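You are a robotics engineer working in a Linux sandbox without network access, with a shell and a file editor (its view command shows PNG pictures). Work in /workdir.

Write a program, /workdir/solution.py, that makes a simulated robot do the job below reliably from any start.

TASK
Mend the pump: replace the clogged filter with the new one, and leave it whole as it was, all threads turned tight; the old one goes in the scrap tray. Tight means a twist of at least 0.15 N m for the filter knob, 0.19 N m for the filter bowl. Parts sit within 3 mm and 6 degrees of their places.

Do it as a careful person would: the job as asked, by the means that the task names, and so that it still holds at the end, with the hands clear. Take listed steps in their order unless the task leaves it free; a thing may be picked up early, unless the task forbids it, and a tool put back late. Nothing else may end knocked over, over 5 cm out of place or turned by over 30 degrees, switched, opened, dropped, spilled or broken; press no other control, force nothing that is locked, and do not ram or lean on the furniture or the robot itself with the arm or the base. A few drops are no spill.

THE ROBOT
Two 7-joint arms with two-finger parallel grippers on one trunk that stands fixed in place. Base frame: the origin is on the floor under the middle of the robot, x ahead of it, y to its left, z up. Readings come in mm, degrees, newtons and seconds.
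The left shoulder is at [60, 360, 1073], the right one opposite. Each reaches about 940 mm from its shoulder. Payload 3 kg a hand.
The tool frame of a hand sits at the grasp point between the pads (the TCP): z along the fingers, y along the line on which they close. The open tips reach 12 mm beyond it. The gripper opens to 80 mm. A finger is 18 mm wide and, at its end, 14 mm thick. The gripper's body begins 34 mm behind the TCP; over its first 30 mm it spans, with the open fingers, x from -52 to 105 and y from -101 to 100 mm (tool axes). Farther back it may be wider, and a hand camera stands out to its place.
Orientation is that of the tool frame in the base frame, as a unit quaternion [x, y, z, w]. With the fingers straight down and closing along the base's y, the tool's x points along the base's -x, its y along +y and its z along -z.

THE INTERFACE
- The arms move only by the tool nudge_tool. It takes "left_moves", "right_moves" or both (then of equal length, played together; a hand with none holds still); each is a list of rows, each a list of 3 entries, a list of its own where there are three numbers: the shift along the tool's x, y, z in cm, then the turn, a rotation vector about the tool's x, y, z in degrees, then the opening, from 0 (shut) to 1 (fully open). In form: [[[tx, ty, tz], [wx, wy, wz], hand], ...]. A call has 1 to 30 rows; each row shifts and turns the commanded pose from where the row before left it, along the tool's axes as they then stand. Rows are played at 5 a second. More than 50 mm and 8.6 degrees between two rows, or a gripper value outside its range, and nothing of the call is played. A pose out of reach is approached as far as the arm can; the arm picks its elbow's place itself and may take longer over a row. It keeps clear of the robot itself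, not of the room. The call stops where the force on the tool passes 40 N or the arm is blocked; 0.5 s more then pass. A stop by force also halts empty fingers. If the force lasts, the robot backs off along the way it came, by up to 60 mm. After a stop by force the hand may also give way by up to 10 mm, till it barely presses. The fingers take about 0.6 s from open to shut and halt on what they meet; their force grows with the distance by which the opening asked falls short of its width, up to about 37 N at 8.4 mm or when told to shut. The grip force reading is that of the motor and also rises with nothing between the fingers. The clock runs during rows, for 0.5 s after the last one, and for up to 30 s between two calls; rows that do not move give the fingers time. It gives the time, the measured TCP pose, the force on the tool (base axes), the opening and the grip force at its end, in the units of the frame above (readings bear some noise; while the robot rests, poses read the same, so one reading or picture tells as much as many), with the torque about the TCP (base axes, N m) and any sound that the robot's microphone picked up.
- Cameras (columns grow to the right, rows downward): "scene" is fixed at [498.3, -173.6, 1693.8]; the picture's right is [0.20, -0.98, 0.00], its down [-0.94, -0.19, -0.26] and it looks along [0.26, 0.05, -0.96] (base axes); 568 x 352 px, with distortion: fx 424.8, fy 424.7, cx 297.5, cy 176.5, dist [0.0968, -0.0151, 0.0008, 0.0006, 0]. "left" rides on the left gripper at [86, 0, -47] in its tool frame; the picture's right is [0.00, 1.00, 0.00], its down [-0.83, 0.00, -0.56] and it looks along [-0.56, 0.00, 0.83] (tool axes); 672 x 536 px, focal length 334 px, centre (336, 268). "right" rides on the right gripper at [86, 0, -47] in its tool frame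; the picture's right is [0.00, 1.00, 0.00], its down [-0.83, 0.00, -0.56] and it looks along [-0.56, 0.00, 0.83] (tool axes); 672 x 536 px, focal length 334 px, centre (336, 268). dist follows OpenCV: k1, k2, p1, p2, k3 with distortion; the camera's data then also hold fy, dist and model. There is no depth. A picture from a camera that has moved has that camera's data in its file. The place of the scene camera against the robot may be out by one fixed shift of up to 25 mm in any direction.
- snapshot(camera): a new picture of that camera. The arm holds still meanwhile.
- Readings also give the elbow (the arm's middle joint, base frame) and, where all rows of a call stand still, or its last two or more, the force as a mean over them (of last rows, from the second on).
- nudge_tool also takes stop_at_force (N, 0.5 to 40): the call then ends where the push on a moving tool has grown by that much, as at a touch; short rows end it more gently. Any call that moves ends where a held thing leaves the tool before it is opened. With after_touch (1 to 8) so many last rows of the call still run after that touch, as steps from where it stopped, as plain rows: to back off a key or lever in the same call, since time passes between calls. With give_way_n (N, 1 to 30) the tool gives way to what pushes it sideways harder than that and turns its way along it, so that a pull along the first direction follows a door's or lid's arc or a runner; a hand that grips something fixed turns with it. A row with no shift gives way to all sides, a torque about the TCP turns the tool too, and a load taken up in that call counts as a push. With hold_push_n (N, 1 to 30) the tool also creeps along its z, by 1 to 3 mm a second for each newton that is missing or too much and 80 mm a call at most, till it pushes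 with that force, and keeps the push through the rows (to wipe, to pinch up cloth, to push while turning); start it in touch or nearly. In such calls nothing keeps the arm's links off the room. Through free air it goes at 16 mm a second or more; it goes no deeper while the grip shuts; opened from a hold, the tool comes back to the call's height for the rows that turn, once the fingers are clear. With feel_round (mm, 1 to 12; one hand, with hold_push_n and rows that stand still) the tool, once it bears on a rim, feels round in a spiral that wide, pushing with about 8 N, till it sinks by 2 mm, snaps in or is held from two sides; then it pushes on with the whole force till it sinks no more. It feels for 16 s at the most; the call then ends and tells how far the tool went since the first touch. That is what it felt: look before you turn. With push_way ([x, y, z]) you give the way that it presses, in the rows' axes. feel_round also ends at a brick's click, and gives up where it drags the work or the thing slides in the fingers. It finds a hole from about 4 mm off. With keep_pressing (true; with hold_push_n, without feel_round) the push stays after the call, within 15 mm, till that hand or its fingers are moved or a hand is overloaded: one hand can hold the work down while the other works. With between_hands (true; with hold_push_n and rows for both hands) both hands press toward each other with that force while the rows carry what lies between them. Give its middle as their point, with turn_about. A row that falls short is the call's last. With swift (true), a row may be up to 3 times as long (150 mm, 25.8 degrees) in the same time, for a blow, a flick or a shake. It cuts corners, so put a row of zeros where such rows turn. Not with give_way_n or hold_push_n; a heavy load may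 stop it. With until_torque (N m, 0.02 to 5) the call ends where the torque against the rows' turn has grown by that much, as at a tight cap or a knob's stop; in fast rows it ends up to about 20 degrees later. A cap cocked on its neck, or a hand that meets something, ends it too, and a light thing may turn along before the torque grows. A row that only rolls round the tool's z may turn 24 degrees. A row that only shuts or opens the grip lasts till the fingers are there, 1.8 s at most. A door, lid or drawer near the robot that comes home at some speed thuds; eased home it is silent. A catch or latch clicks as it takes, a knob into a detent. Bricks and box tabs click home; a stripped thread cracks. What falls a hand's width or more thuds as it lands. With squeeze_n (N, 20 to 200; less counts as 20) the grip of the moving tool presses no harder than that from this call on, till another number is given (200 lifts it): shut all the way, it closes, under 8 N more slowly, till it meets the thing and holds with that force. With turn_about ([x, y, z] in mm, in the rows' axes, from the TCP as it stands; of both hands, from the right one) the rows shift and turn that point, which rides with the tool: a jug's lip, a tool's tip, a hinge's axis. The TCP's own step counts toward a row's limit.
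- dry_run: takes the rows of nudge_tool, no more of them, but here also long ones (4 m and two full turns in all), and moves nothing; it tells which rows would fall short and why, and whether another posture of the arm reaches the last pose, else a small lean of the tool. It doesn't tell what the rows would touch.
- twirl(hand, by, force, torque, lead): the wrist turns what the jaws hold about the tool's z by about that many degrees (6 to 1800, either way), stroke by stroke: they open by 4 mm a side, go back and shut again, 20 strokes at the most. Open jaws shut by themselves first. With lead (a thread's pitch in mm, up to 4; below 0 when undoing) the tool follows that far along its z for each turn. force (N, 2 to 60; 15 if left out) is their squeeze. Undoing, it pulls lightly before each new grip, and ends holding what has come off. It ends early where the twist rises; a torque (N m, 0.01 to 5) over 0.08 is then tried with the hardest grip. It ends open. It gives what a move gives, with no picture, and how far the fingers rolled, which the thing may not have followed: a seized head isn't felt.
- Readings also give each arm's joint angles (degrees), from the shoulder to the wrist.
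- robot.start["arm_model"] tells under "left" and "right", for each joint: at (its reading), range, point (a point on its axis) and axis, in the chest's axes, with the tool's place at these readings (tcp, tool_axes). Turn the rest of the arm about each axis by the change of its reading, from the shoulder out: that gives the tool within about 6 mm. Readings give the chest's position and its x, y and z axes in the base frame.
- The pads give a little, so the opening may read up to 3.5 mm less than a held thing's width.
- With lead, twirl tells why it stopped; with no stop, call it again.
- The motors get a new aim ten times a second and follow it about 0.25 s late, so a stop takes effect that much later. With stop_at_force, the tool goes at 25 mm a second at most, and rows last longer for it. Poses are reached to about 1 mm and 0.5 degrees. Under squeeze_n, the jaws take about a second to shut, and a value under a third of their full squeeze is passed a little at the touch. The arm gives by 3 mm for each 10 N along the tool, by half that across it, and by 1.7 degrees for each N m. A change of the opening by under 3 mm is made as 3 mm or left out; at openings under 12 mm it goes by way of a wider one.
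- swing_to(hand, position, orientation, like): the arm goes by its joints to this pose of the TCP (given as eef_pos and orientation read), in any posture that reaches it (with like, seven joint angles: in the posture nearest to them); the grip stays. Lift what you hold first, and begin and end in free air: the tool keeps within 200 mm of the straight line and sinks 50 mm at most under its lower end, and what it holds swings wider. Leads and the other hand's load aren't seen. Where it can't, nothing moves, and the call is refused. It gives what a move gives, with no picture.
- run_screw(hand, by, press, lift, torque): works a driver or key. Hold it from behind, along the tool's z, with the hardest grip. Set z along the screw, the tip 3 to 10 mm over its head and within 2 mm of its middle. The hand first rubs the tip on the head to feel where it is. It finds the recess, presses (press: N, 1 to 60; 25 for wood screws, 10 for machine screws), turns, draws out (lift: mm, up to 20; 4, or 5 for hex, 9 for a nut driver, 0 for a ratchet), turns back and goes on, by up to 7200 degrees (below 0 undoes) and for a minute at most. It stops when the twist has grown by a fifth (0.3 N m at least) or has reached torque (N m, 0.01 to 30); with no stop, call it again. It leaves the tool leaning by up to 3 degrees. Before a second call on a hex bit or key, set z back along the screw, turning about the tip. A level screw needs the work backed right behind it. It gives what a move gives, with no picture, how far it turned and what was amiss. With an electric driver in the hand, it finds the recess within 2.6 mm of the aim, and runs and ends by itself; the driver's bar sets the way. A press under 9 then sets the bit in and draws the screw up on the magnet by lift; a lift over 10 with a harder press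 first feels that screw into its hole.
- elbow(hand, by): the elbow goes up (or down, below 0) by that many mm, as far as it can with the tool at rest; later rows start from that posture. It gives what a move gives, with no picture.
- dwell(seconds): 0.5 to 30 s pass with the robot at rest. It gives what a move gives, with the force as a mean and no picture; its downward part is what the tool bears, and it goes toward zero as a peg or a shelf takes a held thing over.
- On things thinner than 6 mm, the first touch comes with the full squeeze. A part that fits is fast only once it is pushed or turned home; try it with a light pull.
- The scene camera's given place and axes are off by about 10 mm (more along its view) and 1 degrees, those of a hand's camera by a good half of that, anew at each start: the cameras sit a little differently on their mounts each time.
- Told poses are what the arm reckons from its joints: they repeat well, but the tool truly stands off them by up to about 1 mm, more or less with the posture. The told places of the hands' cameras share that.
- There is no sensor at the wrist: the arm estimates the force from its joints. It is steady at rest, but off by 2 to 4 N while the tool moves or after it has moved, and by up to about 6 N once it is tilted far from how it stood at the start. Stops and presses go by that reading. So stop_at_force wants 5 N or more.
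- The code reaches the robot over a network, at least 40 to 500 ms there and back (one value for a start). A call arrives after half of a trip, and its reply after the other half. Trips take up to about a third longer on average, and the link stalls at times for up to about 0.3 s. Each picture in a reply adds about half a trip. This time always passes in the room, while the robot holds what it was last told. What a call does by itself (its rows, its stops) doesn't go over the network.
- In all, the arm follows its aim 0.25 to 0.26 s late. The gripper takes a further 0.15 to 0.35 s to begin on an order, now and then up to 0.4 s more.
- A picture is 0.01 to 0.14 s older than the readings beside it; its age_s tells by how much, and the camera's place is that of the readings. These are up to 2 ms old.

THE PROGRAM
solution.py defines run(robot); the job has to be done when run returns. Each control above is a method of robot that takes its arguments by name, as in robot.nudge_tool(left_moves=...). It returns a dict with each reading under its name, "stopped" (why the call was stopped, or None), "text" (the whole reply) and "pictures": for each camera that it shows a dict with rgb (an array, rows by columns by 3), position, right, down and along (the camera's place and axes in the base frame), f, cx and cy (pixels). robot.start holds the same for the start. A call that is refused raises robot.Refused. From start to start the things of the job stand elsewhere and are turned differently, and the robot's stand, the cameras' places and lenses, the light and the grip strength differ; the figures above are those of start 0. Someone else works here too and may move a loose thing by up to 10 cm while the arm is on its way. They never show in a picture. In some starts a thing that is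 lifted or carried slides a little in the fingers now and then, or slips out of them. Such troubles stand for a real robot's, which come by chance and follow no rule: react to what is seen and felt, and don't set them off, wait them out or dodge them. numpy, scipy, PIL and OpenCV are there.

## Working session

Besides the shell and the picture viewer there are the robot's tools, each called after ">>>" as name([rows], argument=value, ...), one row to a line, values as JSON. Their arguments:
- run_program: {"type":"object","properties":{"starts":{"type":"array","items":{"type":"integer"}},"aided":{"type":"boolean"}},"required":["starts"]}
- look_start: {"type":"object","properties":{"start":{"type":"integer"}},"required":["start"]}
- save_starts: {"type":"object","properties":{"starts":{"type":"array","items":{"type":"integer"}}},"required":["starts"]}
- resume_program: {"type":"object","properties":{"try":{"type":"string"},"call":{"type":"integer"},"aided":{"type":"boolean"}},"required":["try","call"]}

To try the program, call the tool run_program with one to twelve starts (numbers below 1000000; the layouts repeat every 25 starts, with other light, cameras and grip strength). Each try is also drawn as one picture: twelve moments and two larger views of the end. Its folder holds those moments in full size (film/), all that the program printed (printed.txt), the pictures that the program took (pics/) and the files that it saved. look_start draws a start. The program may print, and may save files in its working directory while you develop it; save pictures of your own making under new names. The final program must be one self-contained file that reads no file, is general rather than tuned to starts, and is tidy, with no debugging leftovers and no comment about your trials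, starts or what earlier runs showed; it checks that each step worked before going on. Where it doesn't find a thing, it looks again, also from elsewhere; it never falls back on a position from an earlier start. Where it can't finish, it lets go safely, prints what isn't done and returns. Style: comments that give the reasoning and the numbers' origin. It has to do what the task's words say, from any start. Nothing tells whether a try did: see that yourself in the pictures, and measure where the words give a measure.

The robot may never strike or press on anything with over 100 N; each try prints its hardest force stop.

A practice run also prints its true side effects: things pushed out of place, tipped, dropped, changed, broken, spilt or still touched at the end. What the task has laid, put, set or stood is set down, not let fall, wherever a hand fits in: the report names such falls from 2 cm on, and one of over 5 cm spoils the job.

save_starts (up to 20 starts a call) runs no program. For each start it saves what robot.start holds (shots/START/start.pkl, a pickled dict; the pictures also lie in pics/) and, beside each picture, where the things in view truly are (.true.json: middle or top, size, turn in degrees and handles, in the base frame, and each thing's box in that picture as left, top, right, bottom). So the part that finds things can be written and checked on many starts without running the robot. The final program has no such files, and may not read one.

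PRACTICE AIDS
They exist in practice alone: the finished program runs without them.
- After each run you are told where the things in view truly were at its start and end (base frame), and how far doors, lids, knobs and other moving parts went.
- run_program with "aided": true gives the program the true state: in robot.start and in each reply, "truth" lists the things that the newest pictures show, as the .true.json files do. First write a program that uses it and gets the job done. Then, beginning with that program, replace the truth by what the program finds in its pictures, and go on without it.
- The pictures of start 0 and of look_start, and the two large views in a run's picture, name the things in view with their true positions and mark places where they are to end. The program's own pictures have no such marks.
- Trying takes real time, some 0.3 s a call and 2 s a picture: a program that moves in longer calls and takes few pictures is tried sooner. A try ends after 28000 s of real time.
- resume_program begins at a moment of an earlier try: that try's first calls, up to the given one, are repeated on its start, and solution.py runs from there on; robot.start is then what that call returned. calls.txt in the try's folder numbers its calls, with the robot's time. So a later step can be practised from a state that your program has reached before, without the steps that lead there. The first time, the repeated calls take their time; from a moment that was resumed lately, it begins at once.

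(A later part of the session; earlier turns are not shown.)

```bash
            if twist_rose and self.feel_top(part, 10.0) < self.height(part.seat + part.height / 2 + 1.0):
                return
        raise Mishap(f"the {part.name} does not run down its thread")

    def tighten(self, part):
        """Turn in small steps until the twist, read at rest, is twice what the task asks. That
        covers the error of the reading and is half of what would turn the whole pump."""
        self.straddle(part, self.visit_stem(yaw=120.0))
        twists = []
        while len(twists) < 30 and (len(twists) < 2 or np.mean(twists[-2:]) < 2 * part.thread.tight):
            self.arm.roll(part.thread.stride)
            twists.append(self.arm.read("torque")[2])
        self.open_up(part)
        self.rise()
        print(part.name, np.round(twists, 2))
        if np.mean(np.sort(twists)[-2:]) < 1.5 * part.thread.tight:
            raise Mishap(f"the {part.name} does not get tight")

    # ------------------------------------------------------------ the steps

    def take_off(self, part):
        """Take a threaded part off and stand it aside. One that has fallen clear stays where it
        is until it is needed."""
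        pose = self.find(part)
        if self.mounted(part, pose):
            self.unscrew(part)
        elif apart(pose.middle, self.foot) < 150:
            self.pick_up(part, pose)
        else:
            return
        self.park()

    def in_tray(self, point):
        return cv2.pointPolygonTest(self.tray[:, :2].astype(np.float32), tuple(map(float, point[:2])), True)

    def find_tray(self):
        stations = [Stance(outlook, yaw, 0.0) for yaw in (0.0, 60.0) for outlook in OUTLOOKS]
        if self.tray is not None:
            way = self.tray.mean(0) - SHOULDER
            near = SHOULDER + unit(way * [1, 1, 0]) * min(apart(way, [0, 0]) - 90, 730)
            stations.insert(0, Stance(np.r_[near[:2], self.height(TRAVEL + 20)], np.degrees(np.arctan2(way[1], way[0])), 0.0))
        for station in stations:
            self.over(station)
            view = self.arm.look()
            if self.note_tray(view):
                return view
        raise Mishap("the scrap tray is not to be seen")

    def scrap(self):
        pose = self.find(OLD)
        if self.tray is not None and self.in_tray(pose.middle) > 10:
            return
        if self.mounted(OLD, pose):
            self.straddle(OLD, self.visit_stem())
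            if not self.draw_off(OLD):
                raise Mishap("the clogged filter is stuck")
        else:
            self.pick_up(OLD, pose)
        self.find_tray()
        way = self.tray.mean(0) - SHOULDER
        outward, points, choices = np.degrees(np.arctan2(way[1], way[0])), self.obstacles(), []
        for spot in grid(self.tray.mean(0), 45, 15):
            # The tray is at the end of the arm's reach; leaning the fingers outward adds to that.
            for (yaw, sign), lean in product(((outward, -1), (outward + 180, 1), (outward - 30, -1)), (0, 10, 20, 30, 40)):
                stance = self.landing(spot, self.height(TRAY_FLOOR), yaw, sign * lean)
                gap, inside = clearance(stance, 2 * OLD.radius + 18, points), self.in_tray(spot)
                if gap > 5 and inside > 38 and yaw < YAWS[1]:
                    choices.append((lean + abs(yaw) / 20 - inside / 2 - min(gap, 15), stance))
        self.set_down(self.first_in_reach(choices)[0])
        pose = self.pick_out(self.find_tray(), OLD, self.tray.mean(0), 100)
        if pose is None or self.in_tray(pose.middle) < 10:
            raise Mishap("the clogged filter is not to be seen in the tray")
        self.places[OLD] = pose

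    def put_on(self, part):
        pose = self.find(part)
        if not self.mounted(part, pose):
            self.fetch(part, pose)
            self.lower_onto_stem()
        if part.thread:
            self.screw_home(part)
            self.tighten(part)
        pose = self.on_stem(self.visit_stem(), part)
        if pose is None or pose.middle[2] > self.height(part.seat + 2.5):
            raise Mishap(f"the {part.name} is not in its seat")

    def recover(self):
        """After a mishap: note where a lost part fell, put down one still held, and get clear."""
        self.arm.call("dwell", seconds=1.5)
        if self.part is not None:
            self.places[self.part] = self.held_pose()
            try:
                self.check_grip()
                if apart(self.arm.tcp, self.foot) > 10 or self.draw_off(self.part):
                    self.park()
            except Mishap:
                self.part = None
        self.part = None
        self.arm.jaws(max(self.arm.opening, min(80.0, self.arm.read("width") + 18)))
        if self.foot is not None:
            self.rise()

    def attempt(self, what, step, *arguments):
        for _ in range(TRIES):
            try:
                step(*arguments)
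                return True
            except (Mishap, self.robot.Refused) as trouble:
                print(f"Trying to {what}: {trouble}.")
            try:
                self.recover()
            except (Mishap, self.robot.Refused) as trouble:
                print(f"Getting clear: {trouble}.")
        return False


def product_of_lies(ends, sides):
    for floor in (TRAY_FLOOR / 2, PUMP_TOP):
        yield floor, ends, (0, 0, 0)
        yield floor, sides, (2, 2, 5)


def run(robot):
    job = Job(robot)
    steps = [("move the left arm aside", Arm(robot, "left").go, Stance(LEFT_REST, 0.0, 0.0), 20.0),
             ("find the pump", job.find_pump),
             ("take the bowl off", job.take_off, BOWL),
             ("take the knob off", job.take_off, KNOB),
             ("put the clogged filter in the scrap tray", job.scrap),
             ("put the new filter on", job.put_on, NEW),
             ("screw the knob on tight", job.put_on, KNOB),
             ("screw the bowl on tight", job.put_on, BOWL)]
    for number, step in enumerate(steps):
        if not job.attempt(*step):
            print("Not done: " + "; ".join(what for what, *_ in steps[number:]) + ".")
            return
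    job.over(Stance(OUTLOOKS[0], 0.0, 0.0))
    print("Done: the filter is changed, and knob and bowl are tight.")
E
cat > dev/log_tail.py <<'E'


# ---- development harness ----
import pickle as _pickle, sys as _sys, time as _time
_INJECT = globals().get('_INJECT')
class _Logged:
    def __init__(self, robot):
        self._r = robot; self.start = robot.start; self.Refused = robot.Refused
        self.log = [('start', {}, self._strip(robot.start))]
    @staticmethod
    def _strip(rep):
        out = {k: v for k, v in rep.items() if k != 'pictures'}
        out['pictures'] = {c: {k: v for k, v in p.items() if k != 'rgb'} for c, p in rep.get('pictures', {}).items()}
        return out
    def __getattr__(self, name):
        def call(**kw):
            f = _sys._getframe(1); names = []; job = None
            while f is not None and f.f_code.co_name not in ('run',):
                names.append(f.f_code.co_name); me = f.f_locals.get('self')
                if type(me).__name__ == 'Job': job = me
                f = f.f_back
            rep = getattr(self._r, name)(**kw)
            if _INJECT: rep = _INJECT(self._r, name, kw, rep, job, names) or rep
            kw = dict(kw); kw['_where'] = '<'.join(names); kw['_tag'] = '<'.join(n for n in names if n not in ('call', 'play', 'look', 'attempt')); kw['_cpu'] = _time.process_time()
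            if job is not None:
                kw['_job'] = dict(foot=None if job.foot is None else job.foot.copy(), heading=job.heading, tray=job.tray, mount=job.arm.mount.copy(), part=job.part and job.part.name,
                                  held=job.held and tuple(job.held), places={p.name: tuple(v) for p, v in job.places.items()})
            self.log.append((name, kw, self._strip(rep)))
            return rep
        return call
_run = run
def run(robot):
    w = _Logged(robot)
    try:
        _run(w)
    finally:
        _pickle.dump(w.log, open('log.pkl', 'wb'))
E
dev/mk.sh; python -c "import sys; sys.path.insert(0,'dev'); import full; print([ (l,round(full.hand_drop(l),1)) for l in (-40,-30,-22,-12,0,15,30,45,60)])"; cat dev/full.py dev/log_tail.py > solution.py
```

```text
[(-40, np.float64(41.4)), (-30, np.float64(23.1)), (-22, np.float64(15.0)), (-12, np.float64(13.9)), (0, np.float64(12.1)), (15, np.float64(14.3)), (30, np.float64(15.5)), (45, np.float64(15.6)), (60, np.float64(28.0))]
```

>>> run_program(starts=[0], aided=true)

```text
start 0: the program ran to its end; ended at 542 s after 154 calls; force stops 0; side effects: none; picture: runs/017_start0/film.png
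truly, at the start (base frame, mm): vacuum therapy pump middle [723.0, -132.0, 802.0], turned -118.0 degrees; filter middle [770.0, -367.0, 764.0], turned -110.0 degrees; filter knob middle [706.0, -163.0, 861.0], turned -118.0 degrees; filter bowl middle [706.0, -163.0, 844.0], turned -118.0 degrees; clogged filter middle [706.0, -163.0, 834.0], turned -118.0 degrees; scrap top [759.0, 73.0, 744.0], turned -87.0 degrees; scrap tray middle [759.0, 73.0, 754.0], turned -87.0 degrees
truly, at the end (base frame, mm): vacuum therapy pump middle [723.0, -132.0, 802.0], turned -118.0 degrees; filter middle [770.0, -367.0, 764.0], turned -110.0 degrees; filter knob middle [610.0, -340.0, 747.0], turned 157.0 degrees; filter bowl middle [571.0, -120.0, 777.0], turned 61.0 degrees; clogged filter middle [706.0, -163.0, 834.0], turned -118.0 degrees; scrap top [759.0, 73.0, 744.0], turned -87.0 degrees; ribbed pale wheel middle [800.0, -630.0, 750.0], turned 9.0 degrees; spares tray middle [832.0, -358.0, 746.0], turned -110.0 degrees
Trying to put the clogged filter in the scrap tray: there is no clear way for the hand to get there.
Trying to put the clogged filter in the scrap tray: there is no clear way for the hand to get there.
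Trying to put the clogged filter in the scrap tray: there is no clear way for the hand to get there.
Trying to put the clogged filter in the scrap tray: there is no clear way for the hand to get there.
Trying to put the clogged filter in the scrap tray: there is no clear way for the hand to get there.
Trying to put the clogged filter in the scrap tray: there is no clear way for the hand to get there.
Not done: put the clogged filter in the scrap tray; put the new filter on; screw the knob on tight; screw the bowl on tight.
```

```bash
cd /workdir; ls; ls dev runs; wc -l dev/p*.py; cat dev/p1_head.py
```

```text
dev
pics
runs
shots
solution.py
start0
dev:
V.py
a1.py
a2.py
a3.py
cal0.py
cal1.py
cal2.py
cal3.py
e1.py
e10.py
e11.py
e2.py
e3.py
e4.py
e5.py
e6.py
e7.py
e8.py
e9.py
full.py
lib0.py
log_tail.py
logs.py
mk.sh
mont.py
mounts.pkl
mounts2.pkl
mounts3.pkl
old_vis.py
p1_head.py
p2_vis.py
p3_arm.py
p4_job.py
p_vis.py
pick.py
shapes0.py
show.py
t1.py
t2.py
t3.py
t4.py
t5.py
t6.py
vis.py

runs:
003_start0
004_start0
005_start0
006_start0
007_start0
008_start0
009_start0
010_start0
011_start1
011_start15
011_start3
011_start9
012_start1
012_start26
012_start7
013_start1
013_start9
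014_start10
014_start11
014_start12
014_start13
014_start14
014_start2
014_start4
014_start5
014_start6
014_start8
015_start9
016_start0
017_start0
   66 dev/p1_head.py
  306 dev/p2_vis.py
  139 dev/p3_arm.py
  622 dev/p4_job.py
  131 dev/p_vis.py
   11 dev/pick.py
 1275 total
"""Change the filter of the vacuum pump.

Bowl off, knob off, clogged filter into the scrap tray, new filter on, knob on and tight,
bowl on and tight. The right hand does the work and its camera does the seeing.

Every part is round about one axis, so it is found by the outline that a few circles would
show, and its pose is just a middle and an axis. Each step begins by looking where its part
is and ends by checking the result; after a slip, or when a thing was moved, it is run again.

Units are mm, degrees, N and N m, in the base frame unless a comment says otherwise.
"""
from collections import namedtuple
from itertools import product

import cv2
import numpy as np
from scipy.optimize import least_squares
from scipy.spatial.transform import Rotation

UP = np.array([0.0, 0.0, 1.0])

Pose = namedtuple("Pose", "middle axis")
Curve = namedtuple("Curve", "kind radius low high key count")
Thread = namedtuple("Thread", "pitch tight stride")
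Part = namedtuple("Part", "name shape mounted_shape radius height seat grip blueness thread")


class Mishap(Exception):
    """Something went other than planned. The step may still work when it is run again."""


# ---------------------------------------------------------------- the things of the job

# A key weighs the step in red, green and blue from outside an edge to inside it.
DARK, PALE, BLUE, ANY = (-1 / 3,) * 3, (1 / 3,) * 3, (-1.0, 0.0, 0.6), (0.0,) * 3
BLACK = (-1 / 8,) * 3  # black on white: only a very strong step counts in full

# The edges that this pump's parts show (see contour), heights counted from a part's middle.
KNOB_BODY = (Curve("low", 13.5, -3.1, 6.1, BLUE, 24), Curve("high", 13.5, -3.1, 6.1, BLUE, 24),
             Curve("side", 13.7, -3.1, 6.1, BLUE, 8), Curve("bore", 3.1, -7.5, 7.2, (0, 0, -1), 12))
FILTER_BODY = (Curve("low", 17.0, -19.7, 19.7, ANY, 24), Curve("high", 17.0, -19.7, 19.7, ANY, 24),
               Curve("side", 16.5, -17.0, 17.0, ANY, 16), Curve("bore", 5.7, -19.7, 19.7, DARK, 16))
WHITE_CAPS = (Curve("lip", 17.0, -17.0, 17.0, PALE, 16), Curve("low", 17.0, -17.0, 17.0, ANY, 12))
GLASS = (Curve("side", 26.7, -25.4, 30.0, ANY, 20), Curve("high", 26.6, -25.4, 34.0, ANY, 28))
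COLLAR = (Curve("low", 27.4, -36.9, -25.6, DARK, 40), Curve("high", 27.5, -36.9, -25.6, DARK, 16),
          Curve("through", 23.8, -36.9, -25.6, PALE, 24))

# seat: height of the middle over the table when the part is in its place on the pump.
# grip: the TCP goes this far above the middle, which keeps the fingertips (12 beyond the TCP)
#       off what lies under the part and the palm (34 behind it) off its top.
# blueness: the range of its colour (see blueness); it alone tells the two filters apart.
# thread: the pitch, the twist that the task calls tight, and the turn between two readings
#       of the twist, which is small for the bowl because it comes home hard.
KNOB = Part("knob", KNOB_BODY, KNOB_BODY, 13.4, 15.0, 121.5, 7.5, (0.25, 3.0), Thread(1.0, 0.15, 6.0))
BOWL = Part("bowl", GLASS + COLLAR, GLASS, 27.3, 75.2, 103.6, 20.0, (-3.0, 3.0), Thread(3.0, 0.19, 2.5))
NEW = Part("new filter", FILTER_BODY + WHITE_CAPS, FILTER_BODY, 16.7, 40.0, 94.0, 10.0, (-0.65, 0.3), None)
OLD = Part("clogged filter", FILTER_BODY, FILTER_BODY, 16.7, 40.0, 94.0, 10.0, (-3.0, -0.7), None)
THREAD_LENGTH = 6.0  # both threaded parts stand this much higher when they just rest on their threads

# The pump is placed by the foot of its stem: the point of the filter's axis at table height.
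FLANGE = (Curve("low", 30.4, 62.1, 67.0, BLACK, 48),)
WHOLE_STEM = FLANGE + tuple(c._replace(low=c.low + KNOB.seat, high=c.high + KNOB.seat) for c in KNOB_BODY)
PUMP_TOP, GAUGE_TOP, STUD_TOP = 60.0, 85.0, 124.0
PUMP_SHORT, PUMP_LONG = 55.0, 126.0  # from the stem to three sides of the case, and to the gauge's end
SCRAP_SIZE, SCRAP_RIM, TRAY_FLOOR = (130.0, 150.0), 28.0, 4.0
```

```bash
cd /workdir; cat dev/p2_vis.py
```

```text
# ---------------------------------------------------------------- geometry

def unit(v):
    v = np.asarray(v, float)
    return v / np.maximum(np.linalg.norm(v, axis=-1, keepdims=True), 1e-9)


def dot(a, b):
    return np.sum(a * b, axis=-1)


def turn(rotvec):
    return Rotation.from_rotvec(rotvec, degrees=True).as_matrix()


def angle(a, b):
    return np.degrees(np.arccos(np.clip(dot(unit(a), unit(b)), -1, 1)))


def apart(a, b):
    """Distance as seen from above."""
    return np.linalg.norm(np.asarray(a)[..., :2] - np.asarray(b)[..., :2], axis=-1)


def level(heading):
    return np.array([np.cos(np.radians(heading)), np.sin(np.radians(heading)), 0.0])


def grid(around, reach, spacing):
    """A level disc of points."""
    ticks = np.arange(-reach, reach + 0.01, spacing)
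    points = np.stack(np.meshgrid(ticks, ticks, [0.0]), axis=-1).reshape(-1, 3)
    return around + points[np.linalg.norm(points, axis=1) <= reach]


def moved(pose, by):
    """The pose(s) after a shift (by[:3]) and a turn about the middle (by[3:])."""
    return Pose(pose.middle + by[..., :3], turn(by[..., 3:]) @ pose.axis)


def play(shift, tilt=(0, 0, 0), frame=np.eye(3)):
    """How far a pose is likely to be off along and about the axes of a frame."""
    return np.kron(np.eye(2), frame) * np.r_[shift, tilt]


# ---------------------------------------------------------------- seeing

# A finger as two blocks, each by its corners: half width, distance from the pad's face, tool z.
FINGER = [[(10, -1, 13), (10, 15, 13), (10, -1, -11), (10, 18, -11)],
          [(10, 3, -10), (10, 20, 0), (13, 12, -45), (13, 38, -45)]]


class View:
    """One picture of a hand's camera. mount (a shift and a turn in the camera's axes) corrects
    the told place of the camera; all views share it, so that refining it improves them all."""

    def __init__(self, picture, mount, tcp, tool, width):
        self.rgb = picture["rgb"].astype(np.float32)
        self.told_eye = np.array(picture["position"], float)
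        axes = np.array([picture[k] for k in ("right", "down", "along")]).T
        self.told_axes = Rotation.from_matrix(axes).as_matrix()
        self.focal, self.centre = picture["f"], np.array([picture["cx"], picture["cy"]])
        self.mount, self.tcp, self.tool, self.width = mount, tcp, tool, width
        self.blurred = {}
        self.fingers = np.zeros(self.rgb.shape[:2], np.uint8)
        for side in (-1, 1):
            for block in FINGER:
                corners = np.array([[s * x, side * (width / 2 + y), z] for x, y, z in block for s in (-1, 1)])
                hull = cv2.convexHull(self.project(tcp + corners @ tool.T).astype(np.int32))
                cv2.fillConvexPoly(self.fingers, hull, 1)

    @property
    def eye(self):
        return self.told_eye + self.told_axes @ self.mount[:3]

    @property
    def axes(self):
        return self.told_axes @ turn(self.mount[3:])

    def project(self, points):
        q = (points - self.eye) @ self.axes
        return self.centre + self.focal * q[..., :2] / np.maximum(q[..., 2:], 1.0)

    def onto(self, pixels, height):
        """Where the rays through these pixels meet a level plane."""
        rays = np.c_[(pixels - self.centre) / self.focal, np.ones(len(pixels))] @ self.axes.T
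        return self.eye + rays * (height - self.eye[2]) / np.minimum(rays[:, 2:], -0.01)

    def scale(self, points):
        """Pixels per mm at these points."""
        return self.focal / np.maximum((points - self.eye) @ self.axes[:, 2], 30.0)

    def shows(self, points):
        """Which points lie in the picture and not behind a finger. The camera sits midway
        between the pads, so they cannot hide what lies between their planes."""
        pixels = self.project(points)
        inside = np.clip(pixels, 4, np.array(self.fingers.shape[::-1]) - 5)
        between = abs((points - self.tcp) @ self.tool[:, 1]) < self.width / 2 + 2
        hidden = self.fingers[inside[..., 1].astype(int), inside[..., 0].astype(int)] > 0
        return (inside == pixels).all(-1) & (between | ~hidden)

    def colours(self, pixels, blur=0.8):
        blur = round(float(blur), 1)
        if blur not in self.blurred:
            self.blurred[blur] = cv2.GaussianBlur(self.rgb, (0, 0), blur)
        flat = pixels.reshape(-1, 2).astype(np.float32)
        block = np.pad(flat, ((0, -len(flat) % 1000), (0, 0))).reshape(-1, 1000, 2)  # remap wants an image
        found = cv2.remap(self.blurred[blur], block, None, cv2.INTER_LINEAR, borderMode=cv2.BORDER_REPLICATE)
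        return found.reshape(-1, 3)[:len(flat)].reshape(*pixels.shape[:-1], 3)


def contour(shape, poses, eye):
    """Points on the edges that a shape shows to the eye, for one pose or many; with each the
    edge's direction, the direction out of the surface it bounds, and whether it is visible.

    low, high: the arc of that end which belongs to the outline; side: the two straight
    edges; lip: where the facing end meets the side; bore: the hole in the facing end;
    through: the far rim of a ring's hole, as seen through the ring."""
    middle, axis = np.broadcast_arrays(np.atleast_2d(poses.middle), np.atleast_2d(poses.axis))
    height = dot(eye - middle, axis)[:, None]
    across = eye - middle - height * axis
    away = np.linalg.norm(across, axis=1)[:, None]
    axis, toward = axis[:, None], unit(across + 1e-6)[:, None]
    beside = np.cross(axis, toward)
    pieces = []
    for c in shape:
        t = (np.arange(c.count) + 0.5) / c.count * 2 - 1
        graze = np.arccos(np.minimum(c.radius / np.maximum(away, 1e-6), 1))
        near, far = graze * t, np.pi + (np.pi - graze) * t
        from_top = height > (c.low + c.high) / 2
        end, end_shown = np.where(from_top, c.high, c.low), (height > c.high + 3) | (height < c.low - 3)
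        around, z, lean, shown = {
            "low": (np.where(height < c.low, far, near), c.low, -1, True),
            "high": (np.where(height > c.high, far, near), c.high, 1, True),
            "side": (graze * np.sign(t), c.low + abs(t) * (c.high - c.low), 0, away > 1.2 * c.radius),
            "lip": (near, end, np.where(from_top, -1, 1), end_shown),
            "bore": (np.pi * t, end, 0, end_shown),
            "through": (np.pi + 1.2 * t, c.low + c.high - end, 0, abs(height - end) > 0.5 * away),
        }[c.kind]
        around, z, lean, shown = (np.broadcast_to(a, near.shape)[..., None] for a in (around, z, lean, shown))
        radial = np.cos(around) * toward + np.sin(around) * beside
        along = np.broadcast_to(axis, radial.shape) if c.kind == "side" else np.cross(axis, radial)
        pieces.append((middle[:, None] + c.radius * radial + z * axis, along, radial + lean * axis, shown[..., 0]))
    return [np.concatenate(same, axis=1) for same in zip(*pieces)]


def drawn(view, shape, poses):
    """The contour in a picture: points, their pixels, outward normals, visibility and keys."""
    points, along, outward, shown = contour(shape, poses, view.eye)
    pixels = view.project(points)
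    normals = unit(view.project(points + 0.2 * along) - pixels)[..., ::-1] * [1, -1]
    normals *= np.sign(dot(normals, view.project(points + 0.2 * outward) - pixels))[..., None]
    keys = np.concatenate([np.tile(c.key, (c.count, 1)) for c in shape])
    return points, pixels, normals, shown & view.shows(points), keys


def contrast(inner, outer, keys):
    """The step in colour that a key asks for, as a share of the brightness there. The 25 grey
    levels added keep grain in dark places from counting as edges."""
    step = np.where(keys.any(-1), dot(inner - outer, keys), np.sqrt(np.mean((inner - outer) ** 2, axis=-1)))
    return step / ((inner + outer).mean(-1) / 2 + 25)


def match(view, shape, poses, slack):
    """For many poses, how well the picture bears them out (1 at best), forgiving slack mm."""
    points, pixels, normals, shown, keys = drawn(view, shape, poses)
    gap = 1 + slack * view.scale(points)[..., None]
    inner, outer = (view.colours(pixels + s * gap * normals, np.median(gap) / 2) for s in (-1, 1))
    votes = np.clip(contrast(inner, outer, keys) / 0.25, -0.5, 1) * shown
    return votes.sum(1) / np.maximum(shown.sum(1), 0.7 * len(keys))


def edges(view, shape, pose, reach):
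    """For each visible contour point, the strongest fitting edge within reach pixels of it:
    the point, the edge's place (to a fraction of a pixel), its normal and its weight."""
    points, pixels, normals, shown, keys = drawn(view, shape, pose)
    points, pixels, normals, keys = points[shown], pixels[shown], normals[shown], keys[shown[0]]
    if not len(points):
        return points, pixels, normals, np.zeros(0)
    offsets = np.arange(-reach - 1.5, reach + 1.6, 0.5)
    line = pixels[:, None] + offsets[:, None] * normals[:, None]
    profile = sum(view.colours(line + k * normals[:, None, ::-1] * [1, -1]) for k in (-1, 0, 1)) / 3
    rise, offsets = contrast(profile[:, :-4], profile[:, 4:], keys[:, None]), offsets[3:-3]
    peaks = np.where((rise[:, 1:-1] >= rise[:, :-2]) & (rise[:, 1:-1] > rise[:, 2:]), rise[:, 1:-1], 0)
    each, best = np.arange(len(points)), (peaks * np.exp(-0.5 * (offsets / reach) ** 2)).argmax(1)
    a, b, c = (rise[each, best + k] for k in range(3))
    offset = offsets[best] + 0.25 * np.clip((a - c) / np.minimum(a - 2 * b + c, -1e-6), -1, 1)
    return points, pixels + offset[:, None] * normals, normals, np.clip((peaks[each, best] - 0.03) / 0.08, 0, 1)


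def support(view, shape, pose):
    """The share of a contour that has a clear edge right on it (within 1.2 px or 0.7 mm)."""
    points, found, normals, weight = edges(view, shape, pose, 3)
    close = abs(dot(view.project(points) - found, normals)) < max(1.2, 0.7 * view.scale(pose.middle))
    return np.sum(weight * close) / max(len(points), 0.7 * sum(c.count for c in shape))


def fit(views, shape, pose, leeway, start=np.zeros(6), mount_play=np.zeros(6)):
    """Lay the contour on the edges in all views by least squares. The pose may move as far as
    its leeway makes likely; given a mount_play, the camera's mount is refined with it."""
    mount, free = views[0].mount, np.flatnonzero(mount_play)
    x = np.r_[start, mount[free] / mount_play[free]]

    def misses(x, seen, at):
        mount[free] = x[6:] * mount_play[free]
        by = leeway @ x[:6]
        out = []
        for view, (points, found, normals, weight) in zip(views, seen):
            points = pose.middle + by[:3] + (points - pose.middle - at[:3]) @ turn(at[3:]) @ turn(by[3:]).T
            off = dot(view.project(points) - found, normals)
            out.append(weight * off / (1 + off ** 2) ** 0.25)  # stray edges count less than squared
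        return np.concatenate(out + [x])

    for reach in (4, 2.5, 2):
        at = leeway @ x[:6]
        seen = [edges(view, shape, moved(pose, at), reach) for view in views]
        x = least_squares(misses, x, args=(seen, at), method="lm", max_nfev=150).x
        mount[free] = x[6:] * mount_play[free]
    return moved(pose, leeway @ x[:6])


def settle(view, shape, pose, leeway):
    """From a rough pose to the exact one: ever narrower clouds of guesses, then the fit."""
    cloud = np.random.default_rng(0).uniform(-1, 1, (400, 6)) * leeway.any(0)
    best = np.zeros(6)
    for width in (2.0, 1.0, 0.5, 0.2):
        guesses = best + width * cloud
        scores = match(view, shape, moved(pose, guesses @ leeway.T), 0.2 * width * abs(leeway[:3]).max())
        best = guesses[(scores - 0.003 * dot(guesses, guesses)).argmax()]
    return fit([view], shape, pose, leeway, best)


def hunt(view, shape, lies, reach, tilt=(0, 0, 0), rise=0.5, count=4):
    """Search level discs of that reach round the poses in lies. Gives the most promising
    places, each settled, as (support, pose) with the best first."""
    spacing = max(c.radius for c in shape) / 4
    sparse = tuple(c._replace(count=c.count // 4) for c in shape)
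    scored = []
    for lie in lies:
        middles = grid(lie.middle, reach, spacing)
        middles = middles[view.shows(middles)]
        for some in np.array_split(middles, len(middles) // 5000 + 1) if len(middles) else []:
            scores = match(view, sparse, Pose(some, lie.axis), 0.6 * spacing)
            some = some[np.argsort(-scores)[:40]]
            scores = match(view, shape, Pose(some, lie.axis), 0.5 * spacing)
            scored += [(score, Pose(middle, lie.axis)) for score, middle in zip(scores, some)]
    chosen = []
    for _, pose in sorted(scored, key=lambda s: -s[0]):
        if all(np.linalg.norm(pose.middle - p.middle) > 2 * spacing or angle(pose.axis, p.axis) > 40 for p in chosen):
            chosen.append(pose)
            if len(chosen) == count:
                break
    poses = [settle(view, shape, pose, play((spacing / 2, spacing / 2, rise), tilt)) for pose in chosen]
    return sorted(((support(view, shape, pose), pose) for pose in poses), key=lambda s: -s[0])


def blueness(colours):
    """log(blue / red): hardly changed by shade, and it sets the parts apart from each other."""
    return np.log((colours[..., 2] + 6) / (colours[..., 0] + 6))


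def tinted(view, part, pose):
    """Whether the colour of the part's body is right; the two filters differ in nothing else."""
    body = pose.middle + np.random.default_rng(0).uniform(-0.45, 0.45, (60, 3)) * part.radius
    return part.blueness[0] < np.median(blueness(view.colours(view.project(body)))) < part.blueness[1]


def pump_heading(view, foot):
    """The way from the stem to the pump's middle: where the top's rectangle is palest."""
    x, y = np.meshgrid(np.linspace(40, PUMP_LONG - 5, 12), np.linspace(5 - PUMP_SHORT, PUMP_SHORT - 5, 12))

    def paleness(heading):
        top = foot + PUMP_TOP * UP + x[..., None] * level(heading) + y[..., None] * level(heading + 90)
        return np.mean(view.colours(view.project(top)).min(-1) * view.shows(top))

    return max(range(0, 360, 2), key=paleness)


def scrap_rim(view, table):
    """The corners of the red tray, or None unless all of it is in view."""
    smooth = cv2.GaussianBlur(view.rgb, (0, 0), 1.2)
    red = (smooth[..., 0] > 2.1 * smooth[..., 1:].max(-1) + 5).astype(np.uint8)
    red = cv2.morphologyEx(red, cv2.MORPH_OPEN, np.ones((3, 3), np.uint8))
    blobs = cv2.findContours(red, cv2.RETR_EXTERNAL, cv2.CHAIN_APPROX_NONE)[0]
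    for blob in sorted(blobs, key=cv2.contourArea, reverse=True)[:2]:
        rim = view.onto(blob[:, 0], table + SCRAP_RIM - 4)  # the outline is partly rim, partly wall
        box = cv2.minAreaRect(rim[:, :2].astype(np.float32))
        if np.allclose(sorted(box[1]), SCRAP_SIZE, atol=30):
            return np.c_[cv2.boxPoints(box), np.full(4, table)]
    return None


def bare_table(views, points):
    """Which points of the table's plane show, in some view, nothing but the table's top: its
    prevailing hue, no deep dark (that is the floor) and no sharp edge (that is some thing)."""
    bare = np.zeros(len(points), bool)
    for view in views:
        pixels, shown = view.project(points), view.shows(points)
        if shown.any():
            colour = np.log(view.colours(pixels, 2.0) + 6)
            sharp = abs(np.log(view.colours(pixels, 1.0) + 6) - np.log(view.colours(pixels, 3.0) + 6)).max(-1)
            off = colour - np.median(colour[shown], axis=0)
            bare |= shown & (np.ptp(off, axis=1) < 0.35) & (off[:, 0] > -0.8) & (sharp < 0.1)
    return bare
```

```bash
cd /workdir; cat dev/p3_arm.py
```

```text
# ---------------------------------------------------------------- the arm

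FINGERTIP = 12.1  # how far the fingertips reach beyond the TCP
SHOULDER = np.array([60.0, -360.0, 1073.0])

# A stance of the hand. yaw turns it about the vertical; at 0 the fingers close along y and the
# camera is on the robot's side. lean then tips it about the closing line, camera side up.
Stance = namedtuple("Stance", "tcp yaw lean")


def facing(yaw, lean):
    return turn(yaw * UP) @ turn([0.0, lean, 0.0]) @ np.diag([-1.0, 1.0, -1.0])


def hand_boxes(opening):
    """The room that the hand takes, as boxes in the tool frame; mirrored in y, one half is given."""
    pad = opening / 2
    return np.array([[(-10, pad, -12), (10, pad + 18, FINGERTIP)], [(-13, pad, -34), (13, pad + 32, -12)],
                     [(-52, 0, -130), (40, 101, -34)],  # the palm
                     [(40, 0, -90), (105, 25, -34)],  # the camera
                     [(-60, 0, -260), (60, 60, -100)]])  # the wrist


def hand_drop(lean):
    """How far the lowest corner of the hand lies under the TCP."""
    boxes = hand_boxes(80.0)
    down = -UP @ facing(0.0, lean)
    return np.maximum(boxes[:, 0] * down, boxes[:, 1] * down).sum(1).max()


def clearance(stance, opening, points):
    """The gap between the hand and the nearest of these points."""
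    local = (points - stance.tcp) @ facing(stance.yaw, stance.lean)
    local[:, 1] = abs(local[:, 1])
    return min(np.linalg.norm(np.maximum(0, np.maximum(low - local, local - high)), axis=1).min()
               for low, high in hand_boxes(opening))


class Arm:
    def __init__(self, robot, side):
        self.robot, self.side, self.reply = robot, side, robot.start
        self.opening = 80.0
        self.mount = np.zeros(6)

    def read(self, name):
        return np.array(self.reply[f"{self.side}_{name}"], float)

    @property
    def tcp(self):
        return self.read("eef_pos")

    @property
    def tool(self):
        return Rotation.from_quat(self.read("orientation")).as_matrix()

    @property
    def stance(self):
        """The wrist turns through nearly a full circle, and its last joint tells which way round
        the yaw has to be counted: with the arm ahead, the two add up to about 20."""
        tool = self.tool
        yaw = np.degrees(np.arctan2(-tool[0, 1], tool[1, 1]))
        yaw += 360 * np.round((20 - self.read("joint angles")[6] - yaw) / 360)
        return Stance(self.tcp, yaw, np.degrees(np.arctan2(-tool[:, 2] @ level(yaw), -tool[2, 2])))

    def call(self, control, **arguments):
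        """Run a control and give the reason why it stopped early ("" if it did not)."""
        self.reply = getattr(self.robot, control)(**arguments)
        stopped = self.reply["stopped"] or ""
        if "left the tool" in stopped:
            raise Mishap("it slipped out of the fingers")
        return stopped

    def play(self, steps, **options):
        """Play (shift in mm, turn) steps, given in the tool's axes, at the present opening."""
        rows = [[(np.array(shift) / 10).tolist(), list(map(float, spin)), self.opening / 80] for shift, spin in steps]
        for first in range(0, len(rows), 30):
            stopped = self.call("nudge_tool", **{f"{self.side}_moves": rows[first:first + 30]}, **options)
            if stopped:
                return stopped
        return ""

    def steps_to(self, goal, stride, swing=8.0):
        """A straight way to a stance. It starts from the measured pose, so errors do not add up."""
        start, tool = self.stance, self.tool
        shift, yaw, lean = goal.tcp - start.tcp, goal.yaw - start.yaw, goal.lean - start.lean
        count = int(np.ceil(max(np.linalg.norm(shift) / stride, np.hypot(yaw, lean) / swing, 1)))
        steps = []
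        for share in np.arange(1, count + 1) / count:
            ahead = facing(start.yaw + share * yaw, start.lean + share * lean)
            steps.append((tool.T @ shift / count, Rotation.from_matrix(tool.T @ ahead).as_rotvec(degrees=True)))
            tool = ahead
        return steps

    def reaches(self, goal):
        rows = [[(shift / 10).tolist(), spin.tolist(), self.opening / 80]
                for shift, spin in self.steps_to(goal, 80.0, 25.0)]
        return "every row is in reach" in self.robot.dry_run(**{f"{self.side}_moves": rows})["text"]

    def go(self, goal, within=2.5, stride=35.0):
        """Move through free air. A long move ends up to 2 mm off, which a second one takes out."""
        for _ in range(3):
            if self.play(self.steps_to(goal, stride)):
                raise Mishap("the hand met something on its way")
            if np.linalg.norm(self.tcp - goal.tcp) < within:
                return
        if np.linalg.norm(self.tcp - goal.tcp) > 4:
            raise Mishap("the arm does not get there")

    def feel(self, shift):
        """Move by that much unless something is in the way, and tell whether something was.
        The force estimate jumps by some newtons in motion, so a single stop may be false:
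        only two stops at the same place count."""
        start, way, last = self.stance, unit(shift), np.inf
        goal = start._replace(tcp=start.tcp + shift)
        for _ in range(8):
            if not self.play(self.steps_to(goal, 3.5), stop_at_force=7):
                return False
            here = self.tcp
            if np.linalg.norm(here - last) < 1.0:
                break
            last = here
            self.play([(self.tool.T @ way * -2.0, (0, 0, 0))])
        return True

    def jaws(self, opening):
        """Open to that many mm, or shut with the hardest grip."""
        self.opening = float(opening)
        self.play([((0, 0, 0), (0, 0, 0))], squeeze_n=200)

    def roll(self, by, stride=4.0):
        """Turn about the tool's axis; above 0 tightens a right-hand thread."""
        count = int(np.ceil(abs(by) / stride))
        self.play([((0, 0, 0), (0, 0, by / count))] * count)

    def look(self):
        picture = self.robot.snapshot(camera=self.side)["pictures"][self.side]
        return View(picture, self.mount, self.tcp, self.tool, float(self.read("width")))
```

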